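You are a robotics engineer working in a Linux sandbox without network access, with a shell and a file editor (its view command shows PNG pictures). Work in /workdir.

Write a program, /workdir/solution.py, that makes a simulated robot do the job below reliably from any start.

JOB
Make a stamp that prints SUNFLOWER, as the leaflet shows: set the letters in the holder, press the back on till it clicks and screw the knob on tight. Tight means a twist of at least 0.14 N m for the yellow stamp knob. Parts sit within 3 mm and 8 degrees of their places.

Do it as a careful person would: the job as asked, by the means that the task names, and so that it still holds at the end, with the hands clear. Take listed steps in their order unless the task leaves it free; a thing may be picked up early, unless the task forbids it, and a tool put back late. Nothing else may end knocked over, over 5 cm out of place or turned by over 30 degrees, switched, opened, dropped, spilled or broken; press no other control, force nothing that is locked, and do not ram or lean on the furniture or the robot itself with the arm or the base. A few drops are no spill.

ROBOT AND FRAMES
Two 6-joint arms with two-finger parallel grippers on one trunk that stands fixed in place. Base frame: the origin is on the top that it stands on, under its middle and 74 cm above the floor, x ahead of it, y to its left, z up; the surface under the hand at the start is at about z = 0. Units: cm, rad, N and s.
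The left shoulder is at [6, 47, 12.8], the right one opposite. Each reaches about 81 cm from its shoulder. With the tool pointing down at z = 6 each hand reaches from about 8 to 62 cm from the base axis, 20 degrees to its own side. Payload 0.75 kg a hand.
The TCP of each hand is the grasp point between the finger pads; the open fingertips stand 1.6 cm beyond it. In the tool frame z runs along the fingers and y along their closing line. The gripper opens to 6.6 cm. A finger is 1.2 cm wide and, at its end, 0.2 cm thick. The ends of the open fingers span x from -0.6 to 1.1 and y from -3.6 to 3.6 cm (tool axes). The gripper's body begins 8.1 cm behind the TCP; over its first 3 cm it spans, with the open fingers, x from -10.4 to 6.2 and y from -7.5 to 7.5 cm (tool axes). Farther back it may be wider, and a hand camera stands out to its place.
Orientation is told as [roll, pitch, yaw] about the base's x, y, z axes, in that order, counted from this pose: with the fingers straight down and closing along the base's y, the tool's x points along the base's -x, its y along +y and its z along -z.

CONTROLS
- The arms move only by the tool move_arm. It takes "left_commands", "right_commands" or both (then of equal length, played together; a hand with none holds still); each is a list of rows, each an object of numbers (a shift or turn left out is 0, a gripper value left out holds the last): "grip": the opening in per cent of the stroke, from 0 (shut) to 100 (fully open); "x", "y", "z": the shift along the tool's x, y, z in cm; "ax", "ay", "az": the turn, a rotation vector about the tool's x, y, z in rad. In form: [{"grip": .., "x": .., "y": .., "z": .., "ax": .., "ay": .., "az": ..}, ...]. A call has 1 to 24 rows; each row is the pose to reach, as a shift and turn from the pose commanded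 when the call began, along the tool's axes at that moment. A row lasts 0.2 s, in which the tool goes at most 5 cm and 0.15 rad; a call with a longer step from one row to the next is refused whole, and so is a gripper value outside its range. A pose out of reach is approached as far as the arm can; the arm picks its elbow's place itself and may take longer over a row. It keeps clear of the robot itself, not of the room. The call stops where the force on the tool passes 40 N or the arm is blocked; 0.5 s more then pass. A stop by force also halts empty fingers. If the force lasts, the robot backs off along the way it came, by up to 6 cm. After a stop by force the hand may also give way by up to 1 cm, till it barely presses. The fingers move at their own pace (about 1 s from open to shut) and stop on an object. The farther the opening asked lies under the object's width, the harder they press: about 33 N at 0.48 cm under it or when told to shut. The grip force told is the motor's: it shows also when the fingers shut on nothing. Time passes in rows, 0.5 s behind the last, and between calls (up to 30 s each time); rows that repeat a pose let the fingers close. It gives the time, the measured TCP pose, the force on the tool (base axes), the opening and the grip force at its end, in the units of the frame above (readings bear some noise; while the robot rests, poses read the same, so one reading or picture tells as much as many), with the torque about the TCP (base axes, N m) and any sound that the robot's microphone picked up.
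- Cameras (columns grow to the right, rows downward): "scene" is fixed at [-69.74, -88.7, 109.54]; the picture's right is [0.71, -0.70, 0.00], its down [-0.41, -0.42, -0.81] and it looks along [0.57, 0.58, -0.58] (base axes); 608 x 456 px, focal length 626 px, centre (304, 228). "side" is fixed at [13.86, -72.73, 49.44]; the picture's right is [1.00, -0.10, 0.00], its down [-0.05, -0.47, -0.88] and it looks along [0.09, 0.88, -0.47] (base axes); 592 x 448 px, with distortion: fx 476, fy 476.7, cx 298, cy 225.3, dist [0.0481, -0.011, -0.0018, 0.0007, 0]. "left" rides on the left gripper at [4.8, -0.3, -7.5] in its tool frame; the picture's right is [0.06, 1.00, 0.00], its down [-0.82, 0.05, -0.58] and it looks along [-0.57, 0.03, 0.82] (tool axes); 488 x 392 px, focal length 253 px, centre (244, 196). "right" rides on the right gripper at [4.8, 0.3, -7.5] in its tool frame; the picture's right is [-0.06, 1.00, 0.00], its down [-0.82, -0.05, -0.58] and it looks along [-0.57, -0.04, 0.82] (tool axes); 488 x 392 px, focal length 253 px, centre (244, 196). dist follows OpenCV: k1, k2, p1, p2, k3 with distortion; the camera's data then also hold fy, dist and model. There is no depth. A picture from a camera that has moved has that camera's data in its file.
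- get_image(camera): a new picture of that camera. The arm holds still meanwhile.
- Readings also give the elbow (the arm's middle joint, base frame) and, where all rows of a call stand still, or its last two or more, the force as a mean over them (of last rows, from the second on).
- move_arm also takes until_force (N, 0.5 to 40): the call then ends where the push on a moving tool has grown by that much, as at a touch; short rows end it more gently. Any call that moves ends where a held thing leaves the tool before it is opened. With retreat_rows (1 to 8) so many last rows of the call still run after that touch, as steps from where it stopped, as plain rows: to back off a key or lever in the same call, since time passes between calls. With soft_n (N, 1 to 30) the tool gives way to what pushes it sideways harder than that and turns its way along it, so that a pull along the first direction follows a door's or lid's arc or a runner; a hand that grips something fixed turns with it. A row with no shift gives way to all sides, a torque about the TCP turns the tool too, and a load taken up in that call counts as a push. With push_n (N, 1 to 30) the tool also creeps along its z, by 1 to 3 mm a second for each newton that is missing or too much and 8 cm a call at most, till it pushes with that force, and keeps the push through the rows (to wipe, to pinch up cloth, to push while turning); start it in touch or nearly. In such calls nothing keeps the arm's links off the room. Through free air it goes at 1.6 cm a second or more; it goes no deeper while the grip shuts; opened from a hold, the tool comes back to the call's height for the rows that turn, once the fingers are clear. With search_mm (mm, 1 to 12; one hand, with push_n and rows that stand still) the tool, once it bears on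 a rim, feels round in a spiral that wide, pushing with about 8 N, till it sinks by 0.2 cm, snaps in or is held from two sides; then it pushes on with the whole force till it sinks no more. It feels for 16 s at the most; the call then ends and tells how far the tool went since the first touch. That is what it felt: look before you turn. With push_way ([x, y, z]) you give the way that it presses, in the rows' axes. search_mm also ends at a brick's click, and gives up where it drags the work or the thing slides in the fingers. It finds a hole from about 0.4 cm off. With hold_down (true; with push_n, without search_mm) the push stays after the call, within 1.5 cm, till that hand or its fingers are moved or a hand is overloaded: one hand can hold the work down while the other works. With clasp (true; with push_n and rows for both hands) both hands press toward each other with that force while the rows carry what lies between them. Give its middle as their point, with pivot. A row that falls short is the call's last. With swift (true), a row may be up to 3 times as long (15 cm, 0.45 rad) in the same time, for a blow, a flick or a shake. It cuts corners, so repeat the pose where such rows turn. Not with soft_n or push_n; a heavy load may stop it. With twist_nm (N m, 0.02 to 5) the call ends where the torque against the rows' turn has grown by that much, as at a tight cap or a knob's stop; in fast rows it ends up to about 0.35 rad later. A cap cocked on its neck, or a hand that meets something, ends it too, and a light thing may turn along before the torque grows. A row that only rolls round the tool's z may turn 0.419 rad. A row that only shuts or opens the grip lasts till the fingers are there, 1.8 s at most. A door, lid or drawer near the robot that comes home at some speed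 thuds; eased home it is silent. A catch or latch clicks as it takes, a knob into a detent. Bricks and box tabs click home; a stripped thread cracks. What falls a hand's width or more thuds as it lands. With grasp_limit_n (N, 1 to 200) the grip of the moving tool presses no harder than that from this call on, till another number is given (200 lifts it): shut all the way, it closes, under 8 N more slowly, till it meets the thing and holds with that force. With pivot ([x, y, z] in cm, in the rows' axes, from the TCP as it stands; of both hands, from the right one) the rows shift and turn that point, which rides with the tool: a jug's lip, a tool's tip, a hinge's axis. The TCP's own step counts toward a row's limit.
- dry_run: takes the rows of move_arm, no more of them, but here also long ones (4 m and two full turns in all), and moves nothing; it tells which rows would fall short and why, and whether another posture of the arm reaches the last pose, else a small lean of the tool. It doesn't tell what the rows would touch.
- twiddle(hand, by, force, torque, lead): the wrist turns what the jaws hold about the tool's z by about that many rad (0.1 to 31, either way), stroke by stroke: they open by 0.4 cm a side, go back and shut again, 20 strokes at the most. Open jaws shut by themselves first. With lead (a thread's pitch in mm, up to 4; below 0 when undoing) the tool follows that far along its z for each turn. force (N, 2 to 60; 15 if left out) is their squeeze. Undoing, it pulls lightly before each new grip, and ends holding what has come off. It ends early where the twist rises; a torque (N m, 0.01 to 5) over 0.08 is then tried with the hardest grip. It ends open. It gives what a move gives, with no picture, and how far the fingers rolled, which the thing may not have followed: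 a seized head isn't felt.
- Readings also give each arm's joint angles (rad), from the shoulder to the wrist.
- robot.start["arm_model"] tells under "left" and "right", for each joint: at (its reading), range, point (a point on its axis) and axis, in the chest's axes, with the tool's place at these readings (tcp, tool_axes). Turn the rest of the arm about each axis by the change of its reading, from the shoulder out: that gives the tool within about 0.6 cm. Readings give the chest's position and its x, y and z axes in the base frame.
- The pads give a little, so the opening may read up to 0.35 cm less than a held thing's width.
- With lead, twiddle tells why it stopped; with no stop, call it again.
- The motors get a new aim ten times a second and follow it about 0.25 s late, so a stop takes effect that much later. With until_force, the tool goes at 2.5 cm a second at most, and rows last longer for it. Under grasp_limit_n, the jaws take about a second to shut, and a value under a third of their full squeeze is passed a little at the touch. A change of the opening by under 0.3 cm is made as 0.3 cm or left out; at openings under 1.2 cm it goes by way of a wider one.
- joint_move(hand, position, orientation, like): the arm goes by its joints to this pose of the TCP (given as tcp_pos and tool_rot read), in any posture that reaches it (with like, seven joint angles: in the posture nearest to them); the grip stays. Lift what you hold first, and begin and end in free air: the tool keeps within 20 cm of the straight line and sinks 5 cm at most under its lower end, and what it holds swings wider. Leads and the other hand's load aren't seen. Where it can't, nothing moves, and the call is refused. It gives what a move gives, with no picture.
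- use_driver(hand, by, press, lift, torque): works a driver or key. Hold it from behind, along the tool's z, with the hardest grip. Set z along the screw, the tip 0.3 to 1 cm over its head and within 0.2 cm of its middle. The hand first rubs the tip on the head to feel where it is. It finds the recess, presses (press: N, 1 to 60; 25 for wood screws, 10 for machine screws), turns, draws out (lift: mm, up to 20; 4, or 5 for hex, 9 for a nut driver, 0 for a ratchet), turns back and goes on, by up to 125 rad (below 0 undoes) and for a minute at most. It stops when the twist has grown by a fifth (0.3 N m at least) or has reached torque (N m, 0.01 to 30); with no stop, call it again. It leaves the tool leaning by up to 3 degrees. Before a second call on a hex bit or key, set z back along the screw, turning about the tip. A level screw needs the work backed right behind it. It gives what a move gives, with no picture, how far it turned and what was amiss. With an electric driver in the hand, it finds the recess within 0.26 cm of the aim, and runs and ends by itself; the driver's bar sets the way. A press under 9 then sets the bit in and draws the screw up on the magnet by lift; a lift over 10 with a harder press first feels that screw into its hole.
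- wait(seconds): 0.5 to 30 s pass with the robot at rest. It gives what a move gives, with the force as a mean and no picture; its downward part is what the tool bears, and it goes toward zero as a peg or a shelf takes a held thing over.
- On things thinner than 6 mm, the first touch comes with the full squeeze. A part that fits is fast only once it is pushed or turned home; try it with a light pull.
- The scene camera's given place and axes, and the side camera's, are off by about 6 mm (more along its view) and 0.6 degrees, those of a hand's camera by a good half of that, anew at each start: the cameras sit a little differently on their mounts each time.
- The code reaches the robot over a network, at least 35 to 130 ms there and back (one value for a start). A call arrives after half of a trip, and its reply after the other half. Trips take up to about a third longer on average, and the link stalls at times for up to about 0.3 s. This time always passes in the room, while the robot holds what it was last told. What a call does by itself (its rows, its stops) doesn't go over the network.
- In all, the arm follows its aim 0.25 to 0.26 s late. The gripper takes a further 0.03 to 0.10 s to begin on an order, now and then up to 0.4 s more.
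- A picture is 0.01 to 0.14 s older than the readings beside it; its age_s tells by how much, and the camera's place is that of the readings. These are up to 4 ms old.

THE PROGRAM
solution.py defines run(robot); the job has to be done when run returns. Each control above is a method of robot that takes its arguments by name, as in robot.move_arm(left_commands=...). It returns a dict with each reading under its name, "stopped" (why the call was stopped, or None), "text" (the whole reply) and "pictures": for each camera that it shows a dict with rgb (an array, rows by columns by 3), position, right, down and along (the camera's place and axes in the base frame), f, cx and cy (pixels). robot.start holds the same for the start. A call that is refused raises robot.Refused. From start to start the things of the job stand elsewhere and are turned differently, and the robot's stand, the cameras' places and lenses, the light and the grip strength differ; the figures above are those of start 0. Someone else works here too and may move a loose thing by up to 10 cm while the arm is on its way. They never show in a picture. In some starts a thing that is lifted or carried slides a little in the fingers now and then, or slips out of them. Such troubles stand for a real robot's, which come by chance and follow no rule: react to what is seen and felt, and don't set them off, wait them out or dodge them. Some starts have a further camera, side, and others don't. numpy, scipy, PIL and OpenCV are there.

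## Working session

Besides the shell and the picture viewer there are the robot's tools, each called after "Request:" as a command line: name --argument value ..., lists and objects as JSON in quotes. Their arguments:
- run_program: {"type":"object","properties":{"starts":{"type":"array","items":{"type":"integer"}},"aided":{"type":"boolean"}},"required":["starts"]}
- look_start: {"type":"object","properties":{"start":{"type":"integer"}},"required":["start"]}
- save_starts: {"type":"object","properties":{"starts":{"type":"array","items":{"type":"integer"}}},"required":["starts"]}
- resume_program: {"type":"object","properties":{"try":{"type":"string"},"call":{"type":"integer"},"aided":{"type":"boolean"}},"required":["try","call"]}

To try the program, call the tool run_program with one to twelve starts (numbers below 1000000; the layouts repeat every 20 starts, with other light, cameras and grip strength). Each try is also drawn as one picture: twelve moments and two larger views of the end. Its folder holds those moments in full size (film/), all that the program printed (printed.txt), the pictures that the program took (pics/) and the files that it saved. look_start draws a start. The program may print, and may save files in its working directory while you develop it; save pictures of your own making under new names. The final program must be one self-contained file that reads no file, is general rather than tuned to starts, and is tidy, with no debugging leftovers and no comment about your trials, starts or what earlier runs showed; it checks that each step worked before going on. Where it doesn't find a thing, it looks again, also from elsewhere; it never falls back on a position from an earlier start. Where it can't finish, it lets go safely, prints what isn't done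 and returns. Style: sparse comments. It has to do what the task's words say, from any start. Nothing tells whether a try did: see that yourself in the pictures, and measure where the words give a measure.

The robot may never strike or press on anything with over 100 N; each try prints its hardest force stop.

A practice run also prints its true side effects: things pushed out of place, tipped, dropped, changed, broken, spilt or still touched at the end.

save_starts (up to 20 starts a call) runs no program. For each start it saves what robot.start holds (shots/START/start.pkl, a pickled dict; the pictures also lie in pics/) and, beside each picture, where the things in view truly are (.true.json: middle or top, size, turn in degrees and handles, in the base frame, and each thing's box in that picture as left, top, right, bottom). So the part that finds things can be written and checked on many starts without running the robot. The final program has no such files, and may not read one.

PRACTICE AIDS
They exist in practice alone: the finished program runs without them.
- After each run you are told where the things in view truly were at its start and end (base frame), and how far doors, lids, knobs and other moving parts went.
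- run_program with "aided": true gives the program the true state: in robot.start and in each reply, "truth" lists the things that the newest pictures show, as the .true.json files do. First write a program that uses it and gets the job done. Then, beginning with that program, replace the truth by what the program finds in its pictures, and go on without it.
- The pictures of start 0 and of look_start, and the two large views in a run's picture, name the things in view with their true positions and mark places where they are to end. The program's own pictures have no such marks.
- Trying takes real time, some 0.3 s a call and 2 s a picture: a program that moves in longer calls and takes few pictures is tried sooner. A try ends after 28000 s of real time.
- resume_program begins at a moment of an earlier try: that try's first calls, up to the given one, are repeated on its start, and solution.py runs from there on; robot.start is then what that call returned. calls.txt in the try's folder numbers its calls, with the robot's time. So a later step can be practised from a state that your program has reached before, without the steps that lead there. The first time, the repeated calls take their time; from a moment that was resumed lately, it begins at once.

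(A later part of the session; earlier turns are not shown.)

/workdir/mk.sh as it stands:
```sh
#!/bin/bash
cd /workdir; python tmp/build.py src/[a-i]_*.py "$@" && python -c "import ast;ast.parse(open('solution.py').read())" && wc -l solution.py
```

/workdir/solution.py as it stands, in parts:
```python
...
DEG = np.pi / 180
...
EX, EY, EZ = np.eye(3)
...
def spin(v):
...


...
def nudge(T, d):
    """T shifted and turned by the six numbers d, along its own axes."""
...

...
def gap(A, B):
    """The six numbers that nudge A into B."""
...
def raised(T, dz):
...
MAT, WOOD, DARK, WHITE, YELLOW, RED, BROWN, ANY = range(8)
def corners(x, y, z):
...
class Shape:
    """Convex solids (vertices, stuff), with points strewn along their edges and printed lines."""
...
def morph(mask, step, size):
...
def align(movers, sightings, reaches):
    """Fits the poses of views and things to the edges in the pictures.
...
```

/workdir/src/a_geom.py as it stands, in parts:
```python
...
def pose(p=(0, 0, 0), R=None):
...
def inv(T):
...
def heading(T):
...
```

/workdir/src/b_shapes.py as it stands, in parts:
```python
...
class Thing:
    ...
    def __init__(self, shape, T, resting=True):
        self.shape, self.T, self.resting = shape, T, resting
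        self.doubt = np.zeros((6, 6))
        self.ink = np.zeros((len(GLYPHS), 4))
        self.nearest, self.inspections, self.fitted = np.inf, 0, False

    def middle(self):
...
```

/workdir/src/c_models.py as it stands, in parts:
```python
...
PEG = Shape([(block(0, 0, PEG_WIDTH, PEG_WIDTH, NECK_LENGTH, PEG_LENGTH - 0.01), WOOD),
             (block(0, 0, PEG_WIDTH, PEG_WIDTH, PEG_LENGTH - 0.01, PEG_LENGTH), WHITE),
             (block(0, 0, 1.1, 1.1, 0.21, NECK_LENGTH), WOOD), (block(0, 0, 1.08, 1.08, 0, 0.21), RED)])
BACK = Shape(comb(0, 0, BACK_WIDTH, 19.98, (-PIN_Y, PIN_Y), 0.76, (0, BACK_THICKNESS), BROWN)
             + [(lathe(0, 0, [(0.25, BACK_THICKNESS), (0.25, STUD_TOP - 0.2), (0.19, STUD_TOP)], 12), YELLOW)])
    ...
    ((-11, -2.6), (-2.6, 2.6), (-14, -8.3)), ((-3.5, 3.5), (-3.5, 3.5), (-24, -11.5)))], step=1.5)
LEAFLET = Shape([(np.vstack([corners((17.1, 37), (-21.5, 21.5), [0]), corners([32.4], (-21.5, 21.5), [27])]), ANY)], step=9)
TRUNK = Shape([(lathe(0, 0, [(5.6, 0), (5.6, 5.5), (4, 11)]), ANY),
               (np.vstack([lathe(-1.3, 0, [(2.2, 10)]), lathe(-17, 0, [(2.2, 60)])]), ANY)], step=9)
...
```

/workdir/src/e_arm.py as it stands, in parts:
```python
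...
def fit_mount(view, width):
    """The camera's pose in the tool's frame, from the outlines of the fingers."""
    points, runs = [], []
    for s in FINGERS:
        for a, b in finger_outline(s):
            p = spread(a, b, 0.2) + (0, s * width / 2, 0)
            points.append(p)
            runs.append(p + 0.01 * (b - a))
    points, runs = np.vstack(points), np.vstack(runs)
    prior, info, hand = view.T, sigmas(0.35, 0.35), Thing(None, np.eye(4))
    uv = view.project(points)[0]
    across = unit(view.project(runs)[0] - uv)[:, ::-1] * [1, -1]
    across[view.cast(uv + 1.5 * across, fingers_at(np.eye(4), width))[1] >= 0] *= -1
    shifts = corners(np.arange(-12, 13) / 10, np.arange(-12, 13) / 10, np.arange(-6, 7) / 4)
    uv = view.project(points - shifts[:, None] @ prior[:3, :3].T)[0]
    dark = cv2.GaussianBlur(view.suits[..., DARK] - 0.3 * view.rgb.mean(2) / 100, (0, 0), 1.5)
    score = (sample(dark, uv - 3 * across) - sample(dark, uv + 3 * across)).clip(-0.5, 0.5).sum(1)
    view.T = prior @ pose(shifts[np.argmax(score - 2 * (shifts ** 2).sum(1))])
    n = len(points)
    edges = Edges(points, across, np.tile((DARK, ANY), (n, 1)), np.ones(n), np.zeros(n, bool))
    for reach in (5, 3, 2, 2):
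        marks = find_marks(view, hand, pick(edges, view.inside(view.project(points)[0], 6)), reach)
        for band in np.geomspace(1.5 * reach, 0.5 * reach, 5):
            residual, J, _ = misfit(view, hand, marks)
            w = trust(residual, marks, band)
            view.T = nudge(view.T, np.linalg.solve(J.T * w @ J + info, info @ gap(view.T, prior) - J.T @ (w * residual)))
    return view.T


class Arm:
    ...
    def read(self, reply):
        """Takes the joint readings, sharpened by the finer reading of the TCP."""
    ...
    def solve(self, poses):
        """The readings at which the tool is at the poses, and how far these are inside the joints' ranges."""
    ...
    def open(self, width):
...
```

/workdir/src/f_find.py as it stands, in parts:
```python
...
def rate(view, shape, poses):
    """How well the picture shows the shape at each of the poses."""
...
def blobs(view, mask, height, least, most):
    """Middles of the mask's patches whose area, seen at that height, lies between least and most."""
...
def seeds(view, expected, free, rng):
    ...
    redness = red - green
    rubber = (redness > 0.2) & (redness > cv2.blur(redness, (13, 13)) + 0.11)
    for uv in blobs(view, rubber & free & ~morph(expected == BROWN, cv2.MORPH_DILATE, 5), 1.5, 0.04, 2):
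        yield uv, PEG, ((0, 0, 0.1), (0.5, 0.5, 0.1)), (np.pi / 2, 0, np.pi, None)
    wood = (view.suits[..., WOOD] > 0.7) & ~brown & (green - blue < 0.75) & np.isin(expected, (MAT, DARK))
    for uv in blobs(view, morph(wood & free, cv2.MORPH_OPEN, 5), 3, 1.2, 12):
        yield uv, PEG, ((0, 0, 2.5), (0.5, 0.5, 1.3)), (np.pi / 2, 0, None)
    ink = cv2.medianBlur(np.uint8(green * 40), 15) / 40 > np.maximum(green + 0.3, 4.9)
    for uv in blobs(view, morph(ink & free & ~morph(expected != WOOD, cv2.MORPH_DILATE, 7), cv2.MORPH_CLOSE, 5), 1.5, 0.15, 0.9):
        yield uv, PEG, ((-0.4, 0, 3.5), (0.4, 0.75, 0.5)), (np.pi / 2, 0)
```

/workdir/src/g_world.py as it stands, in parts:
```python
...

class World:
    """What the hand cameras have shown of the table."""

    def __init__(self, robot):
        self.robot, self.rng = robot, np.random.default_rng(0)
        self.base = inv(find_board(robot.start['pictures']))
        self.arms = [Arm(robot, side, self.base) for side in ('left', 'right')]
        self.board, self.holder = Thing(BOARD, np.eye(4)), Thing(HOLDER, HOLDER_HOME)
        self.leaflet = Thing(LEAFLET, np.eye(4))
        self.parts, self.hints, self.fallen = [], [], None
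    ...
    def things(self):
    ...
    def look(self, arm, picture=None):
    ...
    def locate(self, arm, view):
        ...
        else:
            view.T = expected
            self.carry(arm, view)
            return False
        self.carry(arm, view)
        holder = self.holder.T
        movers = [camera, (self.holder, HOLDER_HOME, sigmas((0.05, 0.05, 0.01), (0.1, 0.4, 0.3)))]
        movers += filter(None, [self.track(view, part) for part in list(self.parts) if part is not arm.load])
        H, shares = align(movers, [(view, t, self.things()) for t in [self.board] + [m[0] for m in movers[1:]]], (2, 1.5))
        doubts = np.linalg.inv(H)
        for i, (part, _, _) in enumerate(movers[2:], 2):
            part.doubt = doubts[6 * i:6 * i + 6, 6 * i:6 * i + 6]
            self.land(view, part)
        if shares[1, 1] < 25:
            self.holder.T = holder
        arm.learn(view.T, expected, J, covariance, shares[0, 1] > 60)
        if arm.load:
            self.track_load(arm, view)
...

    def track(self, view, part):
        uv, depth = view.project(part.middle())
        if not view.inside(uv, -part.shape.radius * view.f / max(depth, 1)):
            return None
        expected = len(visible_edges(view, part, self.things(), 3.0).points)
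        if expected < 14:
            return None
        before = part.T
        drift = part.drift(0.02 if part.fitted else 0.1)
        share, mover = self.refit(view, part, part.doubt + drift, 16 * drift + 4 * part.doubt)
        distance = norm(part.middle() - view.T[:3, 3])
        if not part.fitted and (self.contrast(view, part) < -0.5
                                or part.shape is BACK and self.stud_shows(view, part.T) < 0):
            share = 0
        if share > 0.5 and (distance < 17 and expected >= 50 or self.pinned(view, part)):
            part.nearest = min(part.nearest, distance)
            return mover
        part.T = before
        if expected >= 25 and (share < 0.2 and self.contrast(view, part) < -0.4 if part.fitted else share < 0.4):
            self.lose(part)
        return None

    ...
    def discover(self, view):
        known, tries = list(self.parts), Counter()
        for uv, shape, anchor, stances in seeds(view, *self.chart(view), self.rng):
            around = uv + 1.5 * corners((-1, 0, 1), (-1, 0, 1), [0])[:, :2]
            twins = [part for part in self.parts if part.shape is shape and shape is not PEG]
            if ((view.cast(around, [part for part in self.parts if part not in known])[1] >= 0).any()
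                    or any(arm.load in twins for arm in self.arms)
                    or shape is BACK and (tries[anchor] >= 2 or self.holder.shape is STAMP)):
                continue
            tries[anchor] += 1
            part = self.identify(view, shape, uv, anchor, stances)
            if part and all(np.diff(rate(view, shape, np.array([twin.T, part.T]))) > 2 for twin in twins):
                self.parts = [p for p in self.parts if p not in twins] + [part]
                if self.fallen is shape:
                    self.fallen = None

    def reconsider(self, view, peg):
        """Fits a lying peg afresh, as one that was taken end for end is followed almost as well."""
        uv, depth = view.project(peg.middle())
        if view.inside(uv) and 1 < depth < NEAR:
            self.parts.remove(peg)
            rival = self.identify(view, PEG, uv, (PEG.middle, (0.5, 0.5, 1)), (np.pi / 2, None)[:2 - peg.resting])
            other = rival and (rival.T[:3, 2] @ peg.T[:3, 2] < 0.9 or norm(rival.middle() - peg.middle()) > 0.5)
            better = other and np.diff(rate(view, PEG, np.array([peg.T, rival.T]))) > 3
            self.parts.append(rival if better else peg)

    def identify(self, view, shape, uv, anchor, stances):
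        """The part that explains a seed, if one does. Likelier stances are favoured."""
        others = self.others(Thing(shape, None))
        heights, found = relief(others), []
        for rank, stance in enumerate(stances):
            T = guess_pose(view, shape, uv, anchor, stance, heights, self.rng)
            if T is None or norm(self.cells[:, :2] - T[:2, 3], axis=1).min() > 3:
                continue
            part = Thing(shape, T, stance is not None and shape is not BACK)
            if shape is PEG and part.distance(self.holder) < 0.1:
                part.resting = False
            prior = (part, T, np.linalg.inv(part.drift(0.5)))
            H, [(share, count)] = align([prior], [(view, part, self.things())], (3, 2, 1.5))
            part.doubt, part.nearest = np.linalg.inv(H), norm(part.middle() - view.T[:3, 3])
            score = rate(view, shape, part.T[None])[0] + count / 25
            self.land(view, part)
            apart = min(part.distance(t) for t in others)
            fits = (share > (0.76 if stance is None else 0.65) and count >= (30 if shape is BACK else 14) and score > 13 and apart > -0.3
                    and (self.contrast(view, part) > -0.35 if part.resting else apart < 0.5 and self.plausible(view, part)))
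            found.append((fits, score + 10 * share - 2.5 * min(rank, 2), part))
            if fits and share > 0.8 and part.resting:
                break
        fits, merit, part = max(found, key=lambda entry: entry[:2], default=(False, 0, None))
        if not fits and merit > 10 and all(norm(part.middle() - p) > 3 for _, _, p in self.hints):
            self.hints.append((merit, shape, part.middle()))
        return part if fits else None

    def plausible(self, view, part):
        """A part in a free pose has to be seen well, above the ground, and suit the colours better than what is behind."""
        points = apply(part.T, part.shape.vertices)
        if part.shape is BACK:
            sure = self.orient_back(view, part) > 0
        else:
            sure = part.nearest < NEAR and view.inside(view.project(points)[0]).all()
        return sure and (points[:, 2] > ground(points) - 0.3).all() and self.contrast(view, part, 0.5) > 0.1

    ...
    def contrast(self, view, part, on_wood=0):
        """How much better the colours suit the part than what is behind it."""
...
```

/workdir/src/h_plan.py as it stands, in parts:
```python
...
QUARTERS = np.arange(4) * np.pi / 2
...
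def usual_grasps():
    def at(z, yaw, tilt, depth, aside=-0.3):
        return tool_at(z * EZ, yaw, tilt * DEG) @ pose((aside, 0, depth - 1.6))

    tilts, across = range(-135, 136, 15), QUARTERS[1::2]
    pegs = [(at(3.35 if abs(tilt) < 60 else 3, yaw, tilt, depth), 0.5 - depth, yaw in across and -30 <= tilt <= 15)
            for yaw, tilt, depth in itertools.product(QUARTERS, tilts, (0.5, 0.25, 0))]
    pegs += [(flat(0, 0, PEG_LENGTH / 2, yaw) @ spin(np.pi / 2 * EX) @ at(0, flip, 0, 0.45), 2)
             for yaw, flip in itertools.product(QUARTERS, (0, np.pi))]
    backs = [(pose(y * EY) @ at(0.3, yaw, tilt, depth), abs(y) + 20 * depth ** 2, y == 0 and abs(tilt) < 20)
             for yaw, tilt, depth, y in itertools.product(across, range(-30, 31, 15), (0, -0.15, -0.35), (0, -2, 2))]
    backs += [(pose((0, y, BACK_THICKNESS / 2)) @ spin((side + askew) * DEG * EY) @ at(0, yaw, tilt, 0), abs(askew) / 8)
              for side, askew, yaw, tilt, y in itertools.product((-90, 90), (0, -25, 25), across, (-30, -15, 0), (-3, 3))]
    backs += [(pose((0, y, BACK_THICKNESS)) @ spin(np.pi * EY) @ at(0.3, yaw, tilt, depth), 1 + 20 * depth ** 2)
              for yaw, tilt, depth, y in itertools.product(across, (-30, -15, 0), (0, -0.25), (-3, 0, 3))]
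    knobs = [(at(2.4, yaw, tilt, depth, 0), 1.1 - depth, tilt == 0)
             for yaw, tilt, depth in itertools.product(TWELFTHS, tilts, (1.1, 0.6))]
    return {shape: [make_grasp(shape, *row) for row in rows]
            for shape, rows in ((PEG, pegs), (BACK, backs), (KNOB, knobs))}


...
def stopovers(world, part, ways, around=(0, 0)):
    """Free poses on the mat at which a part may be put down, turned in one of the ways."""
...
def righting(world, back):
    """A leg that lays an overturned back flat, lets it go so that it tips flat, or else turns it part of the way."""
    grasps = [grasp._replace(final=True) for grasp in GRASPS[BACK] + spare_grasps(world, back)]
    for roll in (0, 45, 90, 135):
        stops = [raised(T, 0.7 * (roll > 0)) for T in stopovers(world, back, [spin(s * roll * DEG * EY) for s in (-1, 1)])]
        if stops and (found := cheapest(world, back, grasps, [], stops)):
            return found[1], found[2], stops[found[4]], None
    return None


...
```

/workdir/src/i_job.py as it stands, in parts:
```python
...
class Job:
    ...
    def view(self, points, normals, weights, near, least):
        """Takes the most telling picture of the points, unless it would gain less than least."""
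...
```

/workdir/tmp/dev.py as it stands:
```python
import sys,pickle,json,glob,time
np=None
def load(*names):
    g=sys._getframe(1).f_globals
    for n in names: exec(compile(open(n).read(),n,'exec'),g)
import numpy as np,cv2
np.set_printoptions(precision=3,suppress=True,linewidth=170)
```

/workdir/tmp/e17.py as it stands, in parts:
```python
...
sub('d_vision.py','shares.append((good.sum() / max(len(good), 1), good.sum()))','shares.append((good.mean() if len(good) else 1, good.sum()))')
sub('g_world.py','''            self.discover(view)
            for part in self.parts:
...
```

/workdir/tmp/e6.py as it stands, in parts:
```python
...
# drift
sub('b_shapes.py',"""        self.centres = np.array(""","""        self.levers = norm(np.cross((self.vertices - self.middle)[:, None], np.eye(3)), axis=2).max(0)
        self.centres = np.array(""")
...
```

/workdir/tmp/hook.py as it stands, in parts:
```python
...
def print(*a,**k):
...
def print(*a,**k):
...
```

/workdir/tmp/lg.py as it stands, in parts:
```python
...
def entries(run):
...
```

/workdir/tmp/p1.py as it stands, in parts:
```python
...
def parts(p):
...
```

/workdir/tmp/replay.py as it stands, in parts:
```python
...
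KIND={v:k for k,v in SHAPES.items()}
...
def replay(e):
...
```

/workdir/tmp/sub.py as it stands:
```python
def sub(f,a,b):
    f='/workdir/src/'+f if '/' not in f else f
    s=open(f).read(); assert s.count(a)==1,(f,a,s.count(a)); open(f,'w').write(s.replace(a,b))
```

View /workdir/tmp/a.png

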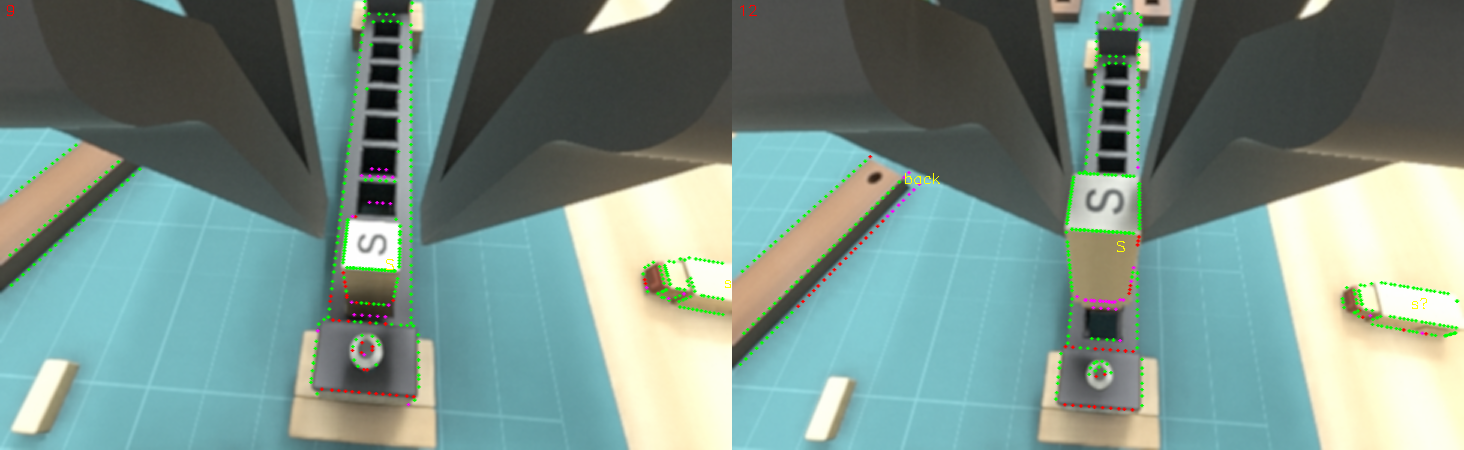

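```bash
cd /workdir; cat > tmp/e18.py <<'EOF'
import sys; sys.path.insert(0,'tmp')
from sub import sub
sub('b_shapes.py','self.nearest, self.inspections, self.fitted = np.inf, 0, False','self.nearest, self.share, self.inspections, self.fitted = np.inf, 0, 0, False')
sub('g_world.py','''    def track(self, view, part):
''','''    def track(self, view, part):
        part.share = 0
''')
sub('g_world.py','''            part.nearest = min(part.nearest, distance)
''','''            part.nearest, part.share = min(part.nearest, distance), share
''')
sub('g_world.py','''            if part and all(np.diff(rate(view, shape, np.array([twin.T, part.T]))) > 2 for twin in twins):
''','''            if part and all(outdoes(view, part, twin) for twin in twins):
''')
sub('g_world.py','''            better = other and np.diff(rate(view, PEG, np.array([peg.T, rival.T]))) > 3
            self.parts.append(rival if better else peg)
''','''            self.parts.append(rival if other and outdoes(view, rival, peg) else peg)
''')
sub('g_world.py','''class World:
''','''def outdoes(view, rival, part):
    """Whether the picture shows a part clearly better at its rival's pose."""
    old, new = rate(view, part.shape, np.array([part.T, rival.T]))
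    return new > old + 2.5 and rival.share > part.share - 0.1


class World:
''')
sub('g_world.py','''            part.doubt, part.nearest = np.linalg.inv(H), norm(part.middle() - view.T[:3, 3])
''','''            part.doubt, part.nearest, part.share = np.linalg.inv(H), norm(part.middle() - view.T[:3, 3]), share
''')
EOF
python tmp/e18.py; ./mk.sh; python tmp/replay.py 030_start128 12 17; python tmp/rc.py 029_start105:0:60; awk 'length>120{print FILENAME":"FNR": "length}' src/*.py; cat src/a_geom.py; sed -n 1,60p src/b_shapes.py; cat tmp/build.py
```

```text
2104 solution.py
12 S*:0.83/3 y?:0.97/5 w?:0.71/1 s?:0.94/1 +back~:0.00/92 LOST back:1.00
    FALSE [4.335 0.793 1.949] [-0.046 -0.039 -0.998] 0.8900000000000001 [np.float64(0.0), np.float64(3.01)]
17 O:0.99/1 y?:1.00/6 W:0.75/1 knob:0.84/1 +back~:0.00/1 LOST back:0.54
029_start105:0:60 3:n?- 4:n?x-1.0:-3 5:n?- 6:N- 7:N=0 12:n?x-1.0:10SWAP2>1 13:N=1 14:N- 15:N=0 20:N=0 21:N=0 22:N=-0 26:N=0 27:N=-0 35:y?x-1.0:7SWAP7>1 36:y?x-1.0:10SWAP6>1 37:y?x-1.0:8SWAP5>1 38:y?x-1.0:11SWAP5>1 50:y?x-1.0:9SWAP5>1 51:y?x-1.0:8SWAP5>1 52:y?x-1.0:8SWAP4>1 53:y?x-1.0:8SWAP4>1 58:O=0 59:o?=-0
src/c_models.py:102: 124
src/e_arm.py:39: 121
src/f_find.py:252: 129
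src/g_world.py:101: 122
src/g_world.py:240: 137
src/g_world.py:241: 124
src/g_world.py:251: 123
src/h_plan.py:37: 122
src/h_plan.py:145: 123
"""Assembles the SUNFLOWER word stamp. Units: cm, rad, N, s."""
import contextlib
import functools
import itertools
from collections import Counter, namedtuple

import cv2
import numpy as np
from numpy.linalg import norm
from scipy.spatial import ConvexHull
from scipy.spatial.transform import Rotation

DEG = np.pi / 180
GOLDEN_ANGLE = np.pi * (3 - np.sqrt(5))
EX, EY, EZ = np.eye(3)


# ---------------------------------------------------------------- geometry

def turn(v):
    return cv2.Rodrigues(np.asarray(v, float))[0]


def rotvec(R):
    return Rotation.from_matrix(R).as_rotvec()


def pose(p=(0, 0, 0), R=None):
    T = np.eye(4)
    T[:3, 3] = p
    if R is not None:
        T[:3, :3] = R
    return T


def spin(v):
    return pose(R=turn(v))


def inv(T):
    return pose(-T[:3, :3].T @ T[:3, 3], T[:3, :3].T)


def apply(T, X):
    return np.asarray(X, float) @ T[:3, :3].T + T[:3, 3]


def nudge(T, d):
    """T shifted and turned by the six numbers d, along its own axes."""
    return T @ pose(d[:3], turn(d[3:]))


def turns(vectors):
    T = np.tile(np.eye(4), (len(vectors), 1, 1))
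    T[:, :3, :3] = Rotation.from_rotvec(vectors).as_matrix()
    return T


def nudges(d):
    T = turns(d[:, 3:])
    T[:, :3, 3] = d[:, :3]
    return T


def adjoint(T):
    """Takes nudges along the axes of T to the frame in which T is given."""
    R = T[:3, :3]
    return np.block([[R, np.cross(T[:3, 3], R.T).T], [0 * R, R]])


def gap(A, B):
    """The six numbers that nudge A into B."""
    D = inv(A) @ B
    return np.r_[D[:3, 3], rotvec(D[:3, :3])]


def raised(T, dz):
    return pose((0, 0, dz)) @ T


def unit(v):
    return v / np.maximum(norm(v, axis=-1, keepdims=True), 1e-12)


def wrap(a):
    return (a + np.pi) % (2 * np.pi) - np.pi


def heading(T):
    return np.arctan2(T[1, 0], T[0, 0])


def flat(x, y, z, yaw):
    return pose((x, y, z), turn(yaw * EZ))


DOWN = np.diag([-1.0, 1.0, -1.0])


def tool_at(p, yaw, tilt=0):
    return pose(p, turn(yaw * EZ) @ DOWN @ turn(tilt * EY))


# -------------------------------------------------------------- kinematics

UPPER_ARM = np.array([5.955, 0.0, 30.0])
FOREARM, HAND = 30.0, 19.98
JOINT_AXES = (EZ, EY, EY, EZ, EY, EZ)
JOINT_LINKS = (0 * EZ, UPPER_ARM, FOREARM * EZ, 0 * EZ, 0 * EZ, HAND * EZ)
JOINT_RANGES = {side: np.array([waist, (-1.81, 1.22), (0.4, 3.1), (-3.05, 3.05), (0.15, 2.0), (-3.05, 3.05)]).T
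                for side, waist in (('left', (-1.34, 1.05)), ('right', (-1.05, 1.34)))}


def chain(q):
    """Joint points, joint axes and tool pose, from the shoulder."""
    p, R, points, axes = np.zeros(3), np.eye(3), [], []
    for angle, axis, link in zip(q, JOINT_AXES, JOINT_LINKS):
        points.append(p)
        axes.append(R @ axis)
        R = R @ turn(angle * axis)
        p = p + R @ link
    return np.array(points), np.array(axes), pose(p, R)


def forward(q):
    return chain(q)[2]


def inverse(T):
    """Joint angles for many tool poses given from the shoulder; the elbow is straight where they are too far."""
    w = T[:, :3, 3] - HAND * T[:, :3, 2]
    upper, bend = norm(UPPER_ARM), np.arctan2(UPPER_ARM[0], UPPER_ARM[2])
    elbow = np.arccos(np.clip(((w * w).sum(1) - upper ** 2 - FOREARM ** 2) / (2 * upper * FOREARM), -1, 1))
    waist = np.arctan2(w[:, 1], w[:, 0])
    lift = (np.arctan2(norm(w[:, :2], axis=1), w[:, 2])
            - np.arctan2(FOREARM * np.sin(elbow), upper + FOREARM * np.cos(elbow)))
    W = turns(np.outer(-lift - elbow, EY)) @ turns(np.outer(-waist, EZ)) @ T
    return np.c_[waist, lift - bend, elbow + bend, np.arctan2(W[:, 1, 2], W[:, 0, 2]),
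                 np.arccos(np.clip(W[:, 2, 2], -1, 1)), np.arctan2(W[:, 2, 1], -W[:, 2, 0])]


# ------------------------------------------------------------------ shapes

MAT, WOOD, DARK, WHITE, YELLOW, RED, BROWN, ANY = range(8)


def corners(x, y, z):
    return np.array(list(itertools.product(x, y, z)), float)


def block(cx, cy, sx, sy, z0, z1):
    return corners((cx - sx / 2, cx + sx / 2), (cy - sy / 2, cy + sy / 2), (z0, z1))


def lathe(cx, cy, profile, sides=16):
    a = np.arange(sides) * 2 * np.pi / sides
    return np.array([(cx + r * np.cos(t), cy + r * np.sin(t), z) for r, z in profile for t in a])


def spread(a, b, step):
    n = max(1, int(norm(b - a) / step))
    return a + (b - a) * ((np.arange(n) + 0.5) / n)[:, None]


class Shape:
    """Convex solids (vertices, stuff), with points strewn along their edges and printed lines."""

    def __init__(self, solids, lines=(), step=0.08):
        self.solids = solids
        self.stuff = np.array([stuff for _, stuff in solids])
        self.vertices = np.vstack([v for v, _ in solids])
        self.middle = (self.vertices.min(0) + self.vertices.max(0)) / 2
        self.radius = norm(self.vertices - self.middle, axis=1).max()
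        self.levers = norm(np.cross((self.vertices - self.middle)[:, None], np.eye(3)), axis=2).max(0)
        self.centres = np.array([(v.min(0) + v.max(0)) / 2 for v, _ in solids])
        self.radii = np.array([norm(v - c, axis=1).max() for (v, _), c in zip(solids, self.centres)])
        faces, edges = [], [(np.array(a, float), np.array(b, float), EZ, EZ, -1) for a, b in lines]
        for i, (v, _) in enumerate(solids):
            hull = ConvexHull(v)
            eq = hull.equations
            faces.append(eq[np.unique(eq.round(5) + 0.0, axis=0, return_index=True)[1]])
            for f, others in enumerate(hull.neighbors):
                for g in others:
                    if f < g and eq[f, :3] @ eq[g, :3] < 0.9999:
                        a, b = np.intersect1d(hull.simplices[f], hull.simplices[g])
                        edges.append((v[a], v[b], eq[f, :3], eq[g, :3], i))
        most = max(map(len, faces))
        self.planes = np.array([np.r_[f, np.repeat(f[:1], most - len(f), 0)] for f in faces])
        rows = []
        for a, b, n1, n2, owner in edges:
            p = spread(a, b, step if norm(b - a) < 100 else 200)
            to_end = np.minimum(norm(p - a, axis=1), norm(p - b, axis=1))
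            if owner >= 0 and len(faces[owner]) > 12:
                to_end[:] = 9
            rows.append(np.c_[p, to_end, np.tile(np.r_[(b - a) / len(p), n1, n2, owner], (len(p), 1))])
        rows = np.vstack(rows)
        self.points, self.to_end, self.steps = rows[:, :3], rows[:, 3], rows[:, 4:7]
        self.n1, self.n2, self.owner = rows[:, 7:10], rows[:, 10:13], rows[:, 13].astype(int)
        self.frame = np.r_[self.vertices, self.centres, self.points[::int(0.3 / step) + 1]]
import sys
names=sys.argv[1:]
open('/workdir/solution.py','w').write(''.join(open('/workdir/'+n).read() for n in names))
```

```bash
cd /workdir; cat > tmp/x2.py <<'EOF'
from replay import *
import dev,lg
G=World.look.__globals__
_o=G['outdoes']
def o(v,r,p):
    print('  outdoes',KIND[p.shape],rate(v,p.shape,np.array([p.T,r.T])).round(1),round(p.share,2),round(r.share,2),r.T[2,2].round(2)); return _o(v,r,p)
G['outdoes']=o
_i=World.identify
def idf(s,v,shape,uv,*a):
    r=_i(s,v,shape,uv,*a)
    if shape is BACK: print('  seed',uv,r and r.middle().round(1))
    return r
World.identify=idf
L=entries(sys.argv[1])
for i in map(int,sys.argv[2:]): print(i); replay(L[i])
EOF
python tmp/x2.py 030_start128 12 17; grep -h "LOST back" runs/029*/log.txt runs/030*/log.txt runs/028*/log.txt | grep -o "c[0-9]* look [0-9]*\|+back[^ ]*\|LOST back[^ ]*" | tr '\n' ' ' | sed 's/ c[0-9]* look/\n/g' | grep "+back" | tr '\n' ';'
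```

```text
12
  seed [386.  162.5] [4.3 0.8 1.9]
  outdoes back [ 8.6 11.3] 0 0.79 -1.0
17
  seed [310.17  168.841] [9.1 8.8 2. ]
  outdoes back [-0.5 18.3] 0 0.96 1.0
 16 +back~:0.00/1 LOST back:0.78/51; 37 +back~:0.00/3 LOST back:0.89/9; 35 +back~:0.00/51 LOST back:0.99/0; 12 +back~:0.00/94 LOST back:1.00/1; 17 +back~:0.00/1 LOST back:0.57/94; 63 +back~:0.00/13 LOST back:0.95/0; 85 +back~:0.00/0 LOST back:0.28/6; 35 +back~:0.00/3 LOST back:0.74/6; 25 +back~:0.00/48 LOST back:0.93/2; 28 +back~:0.00/1 LOST back:0.73/46; 60 +back~:0.00/36 LOST back:0.88/3; 83 +back~:0.00/1 LOST back:0.37/9; 1 +back~:0.00/1 LOST back:0.76/27; 17 +back~:0.00/28 LOST back:0.48/29; 24 +back~:0.00/23 LOST back:0.33/8; 25 +back~:0.00/1 LOST back:0.84/23 ;
```

```bash
cd /workdir; cat > tmp/e19.py <<'EOF'
import sys; sys.path.insert(0,'tmp')
from sub import sub
sub('g_world.py','''            part.nearest, part.share = min(part.nearest, distance), share
''','''            part.nearest = min(part.nearest, distance)
''')
sub('g_world.py','''            share = 0
        if share > 0.5''','''            share = 0
        part.share = share
        if share > 0.5''')
sub('g_world.py','part.share - 0.1','part.share - 0.05')
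EOF
python tmp/e19.py; ./mk.sh; for f in runs/02[89]*/log.txt runs/030*/log.txt; do r=$(basename $(dirname $f)); i=$(grep "+back.*LOST back" $f | awk '{print $4}' | tr '\n' ' '); [ -n "$i" ] && { echo $r; python tmp/x2.py $r $i | grep -v seed | tr '\n' ' '; echo; grep "+back.*LOST back" $f | grep -o "+back[^ ]*\|LOST back[^ ]*" | tr '\n' ' '; echo; }; done; python tmp/rc.py 029_start105:0:100 | tr ' ' '\n' | grep -c SWAP
```

```text
2105 solution.py
028_start102
1   outdoes back [ 7.5 21.8] 0.76 0.98 1.0 
+back~:0.00/1 LOST back:0.76/27 
028_start119
17 24 25 
+back~:0.00/28 LOST back:0.48/29 +back~:0.00/23 LOST back:0.33/8 +back~:0.00/1 LOST back:0.84/23 
030_start124
16 37 
+back~:0.00/1 LOST back:0.78/51 +back~:0.00/3 LOST back:0.89/9 
030_start126
35   outdoes back [ 7.1 10.1] 0.99 0.94 -0.91 
+back~:0.00/51 LOST back:0.99/0 
030_start128
12   outdoes back [ 8.6 11.3] 1.0 0.79 -1.0 17   outdoes back [-0.5 18.3] 0.54 0.96 1.0 
+back~:0.00/94 LOST back:1.00/1 +back~:0.00/1 LOST back:0.57/94 
030_start133
63   outdoes back [12.7 17.3] 0.95 0.98 -1.0 85 
+back~:0.00/13 LOST back:0.95/0 +back~:0.00/0 LOST back:0.28/6 
030_start136
35 
+back~:0.00/3 LOST back:0.74/6 
030_start137
25   outdoes back [ 7.1 15.2] 0.93 0.97 -1.0 28   outdoes back [13.5 21.2] 0.73 0.98 1.0 60   outdoes back [13.1 15.5] 0.88 0.87 -1.0 83 
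+back~:0.00/48 LOST back:0.93/2 +back~:0.00/1 LOST back:0.73/46 +back~:0.00/36 LOST back:0.88/3 +back~:0.00/1 LOST back:0.37/9 
19
```

```bash
cd /workdir; cat > tmp/e20.py <<'EOF'
import sys; sys.path.insert(0,'tmp')
from sub import sub
sub('g_world.py','''    return new > old + 2.5 and rival.share > part.share - 0.05
''','''    overturned = part.shape is BACK and rival.T[2, 2] < 0.85
    return new > old + 2.5 and rival.share > part.share + (0.25 if overturned else -0.05)
''')
sub('c_models.py','''LEAFLET = Shape([(np.vstack([corners((17.1, 37), (-21.5, 21.5), [0]), corners([32.4], (-21.5, 21.5), [27])]), ANY)], step=9)
''','''LEAFLET = Shape([(np.r_[corners((17.1, 37), (-21.5, 21.5), [0]), corners([32.4], (-21.5, 21.5), [27])], ANY)], step=9)
''')
sub('e_arm.py','''            view.T = nudge(view.T, np.linalg.solve(J.T * w @ J + info, info @ gap(view.T, prior) - J.T @ (w * residual)))
''','''            pull = info @ gap(view.T, prior) - J.T @ (w * residual)
            view.T = nudge(view.T, np.linalg.solve(J.T * w @ J + info, pull))
''')
sub('f_find.py','''    for uv in blobs(view, morph(ink & free & ~morph(expected != WOOD, cv2.MORPH_DILATE, 7), cv2.MORPH_CLOSE, 5), 1.5, 0.15, 0.9):
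''','''    bare = free & morph(expected == WOOD, cv2.MORPH_ERODE, 7)
    for uv in blobs(view, morph(ink & bare, cv2.MORPH_CLOSE, 5), 1.5, 0.15, 0.9):
''')
sub('g_world.py','''        H, shares = align(movers, [(view, t, self.things()) for t in [self.board] + [m[0] for m in movers[1:]]], (2, 1.5))
''','''        seen = [self.board] + [thing for thing, _, _ in movers[1:]]
        H, shares = align(movers, [(view, thing, self.things()) for thing in seen], (2, 1.5))
''')
sub('g_world.py','''            fits = (share > (0.76 if stance is None else 0.65) and count >= (30 if shape is BACK else 14) and score > 13 and apart > -0.3
                    and (self.contrast(view, part) > -0.35 if part.resting else apart < 0.5 and self.plausible(view, part)))
''','''            fits = (share > (0.76 if stance is None else 0.65) and count >= (30 if shape is BACK else 14)
                    and score > 13 and apart > -0.3
                    and (self.contrast(view, part) > -0.35 if part.resting
                         else apart < 0.5 and self.plausible(view, part)))
''')
sub('g_world.py','''"""A part in a free pose has to be seen well, above the ground, and suit the colours better than what is behind."""''','''"""A part in a free pose has to be seen well, lie above the ground and stand out by its colours."""''')
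sub('h_plan.py','''              for side, askew, yaw, tilt, y in itertools.product((-90, 90), (0, -25, 25), across, (-30, -15, 0), (-3, 3))]
''','''              for side, askew, yaw, tilt, y in itertools.product((-90, 90), (0, -25, 25), across, leaning, (-3, 3))]
''')
sub('h_plan.py','itertools.product(across, (-30, -15, 0), (0, -0.25), (-3, 0, 3))','itertools.product(across, leaning, (0, -0.25), (-3, 0, 3))')
sub('h_plan.py','tilts, across = range(-135, 136, 15), QUARTERS[1::2]','tilts, leaning, across = range(-135, 136, 15), (-30, -15, 0), QUARTERS[1::2]')
sub('h_plan.py','''        stops = [raised(T, 0.7 * (roll > 0)) for T in stopovers(world, back, [spin(s * roll * DEG * EY) for s in (-1, 1)])]
''','''        ways = [spin(s * roll * DEG * EY) for s in (-1, 1)]
        stops = [raised(T, 0.7 * (roll > 0)) for T in stopovers(world, back, ways)]
''')
EOF
python tmp/e20.py; ./mk.sh; awk 'length>120{print FILENAME":"FNR": "length}' src/*.py; python - <<'EOF'
import ast,re,collections
src=open('/workdir/solution.py').read(); t=ast.parse(src)
names=set()
for n in ast.walk(t):
    if isinstance(n,(ast.FunctionDef,ast.ClassDef)): names.add(n.name)
    if isinstance(n,ast.Name) and isinstance(n.ctx,ast.Store): names.add(n.id)
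    if isinstance(n,ast.Attribute) and isinstance(n.ctx,ast.Store): names.add(n.attr)
    if isinstance(n,ast.arg): names.add(n.arg)
print([n for n in names if len(re.findall(r'\b'+n+r'\b',src))<2])
EOF
python -m pyflakes solution.py 2>&1 | head
```

```text
2112 solution.py
['heading']
python3.13: No module named pyflakes
```

```bash
cd /workdir; python - <<'EOF'
import sys; sys.path.insert(0,'tmp')
from sub import sub
sub('a_geom.py','''def heading(T):
    return np.arctan2(T[1, 0], T[0, 0])


''','')
EOF
grep -ln "heading(" tmp/*.py | tr '\n' ' '; ./mk.sh; cp -r src old/src_e20; cp solution.py old/sol_e20.py
```

```text
tmp/c1.py tmp/d3.py tmp/f1.py tmp/q1.py tmp/solution_prev.py 2108 solution.py
```

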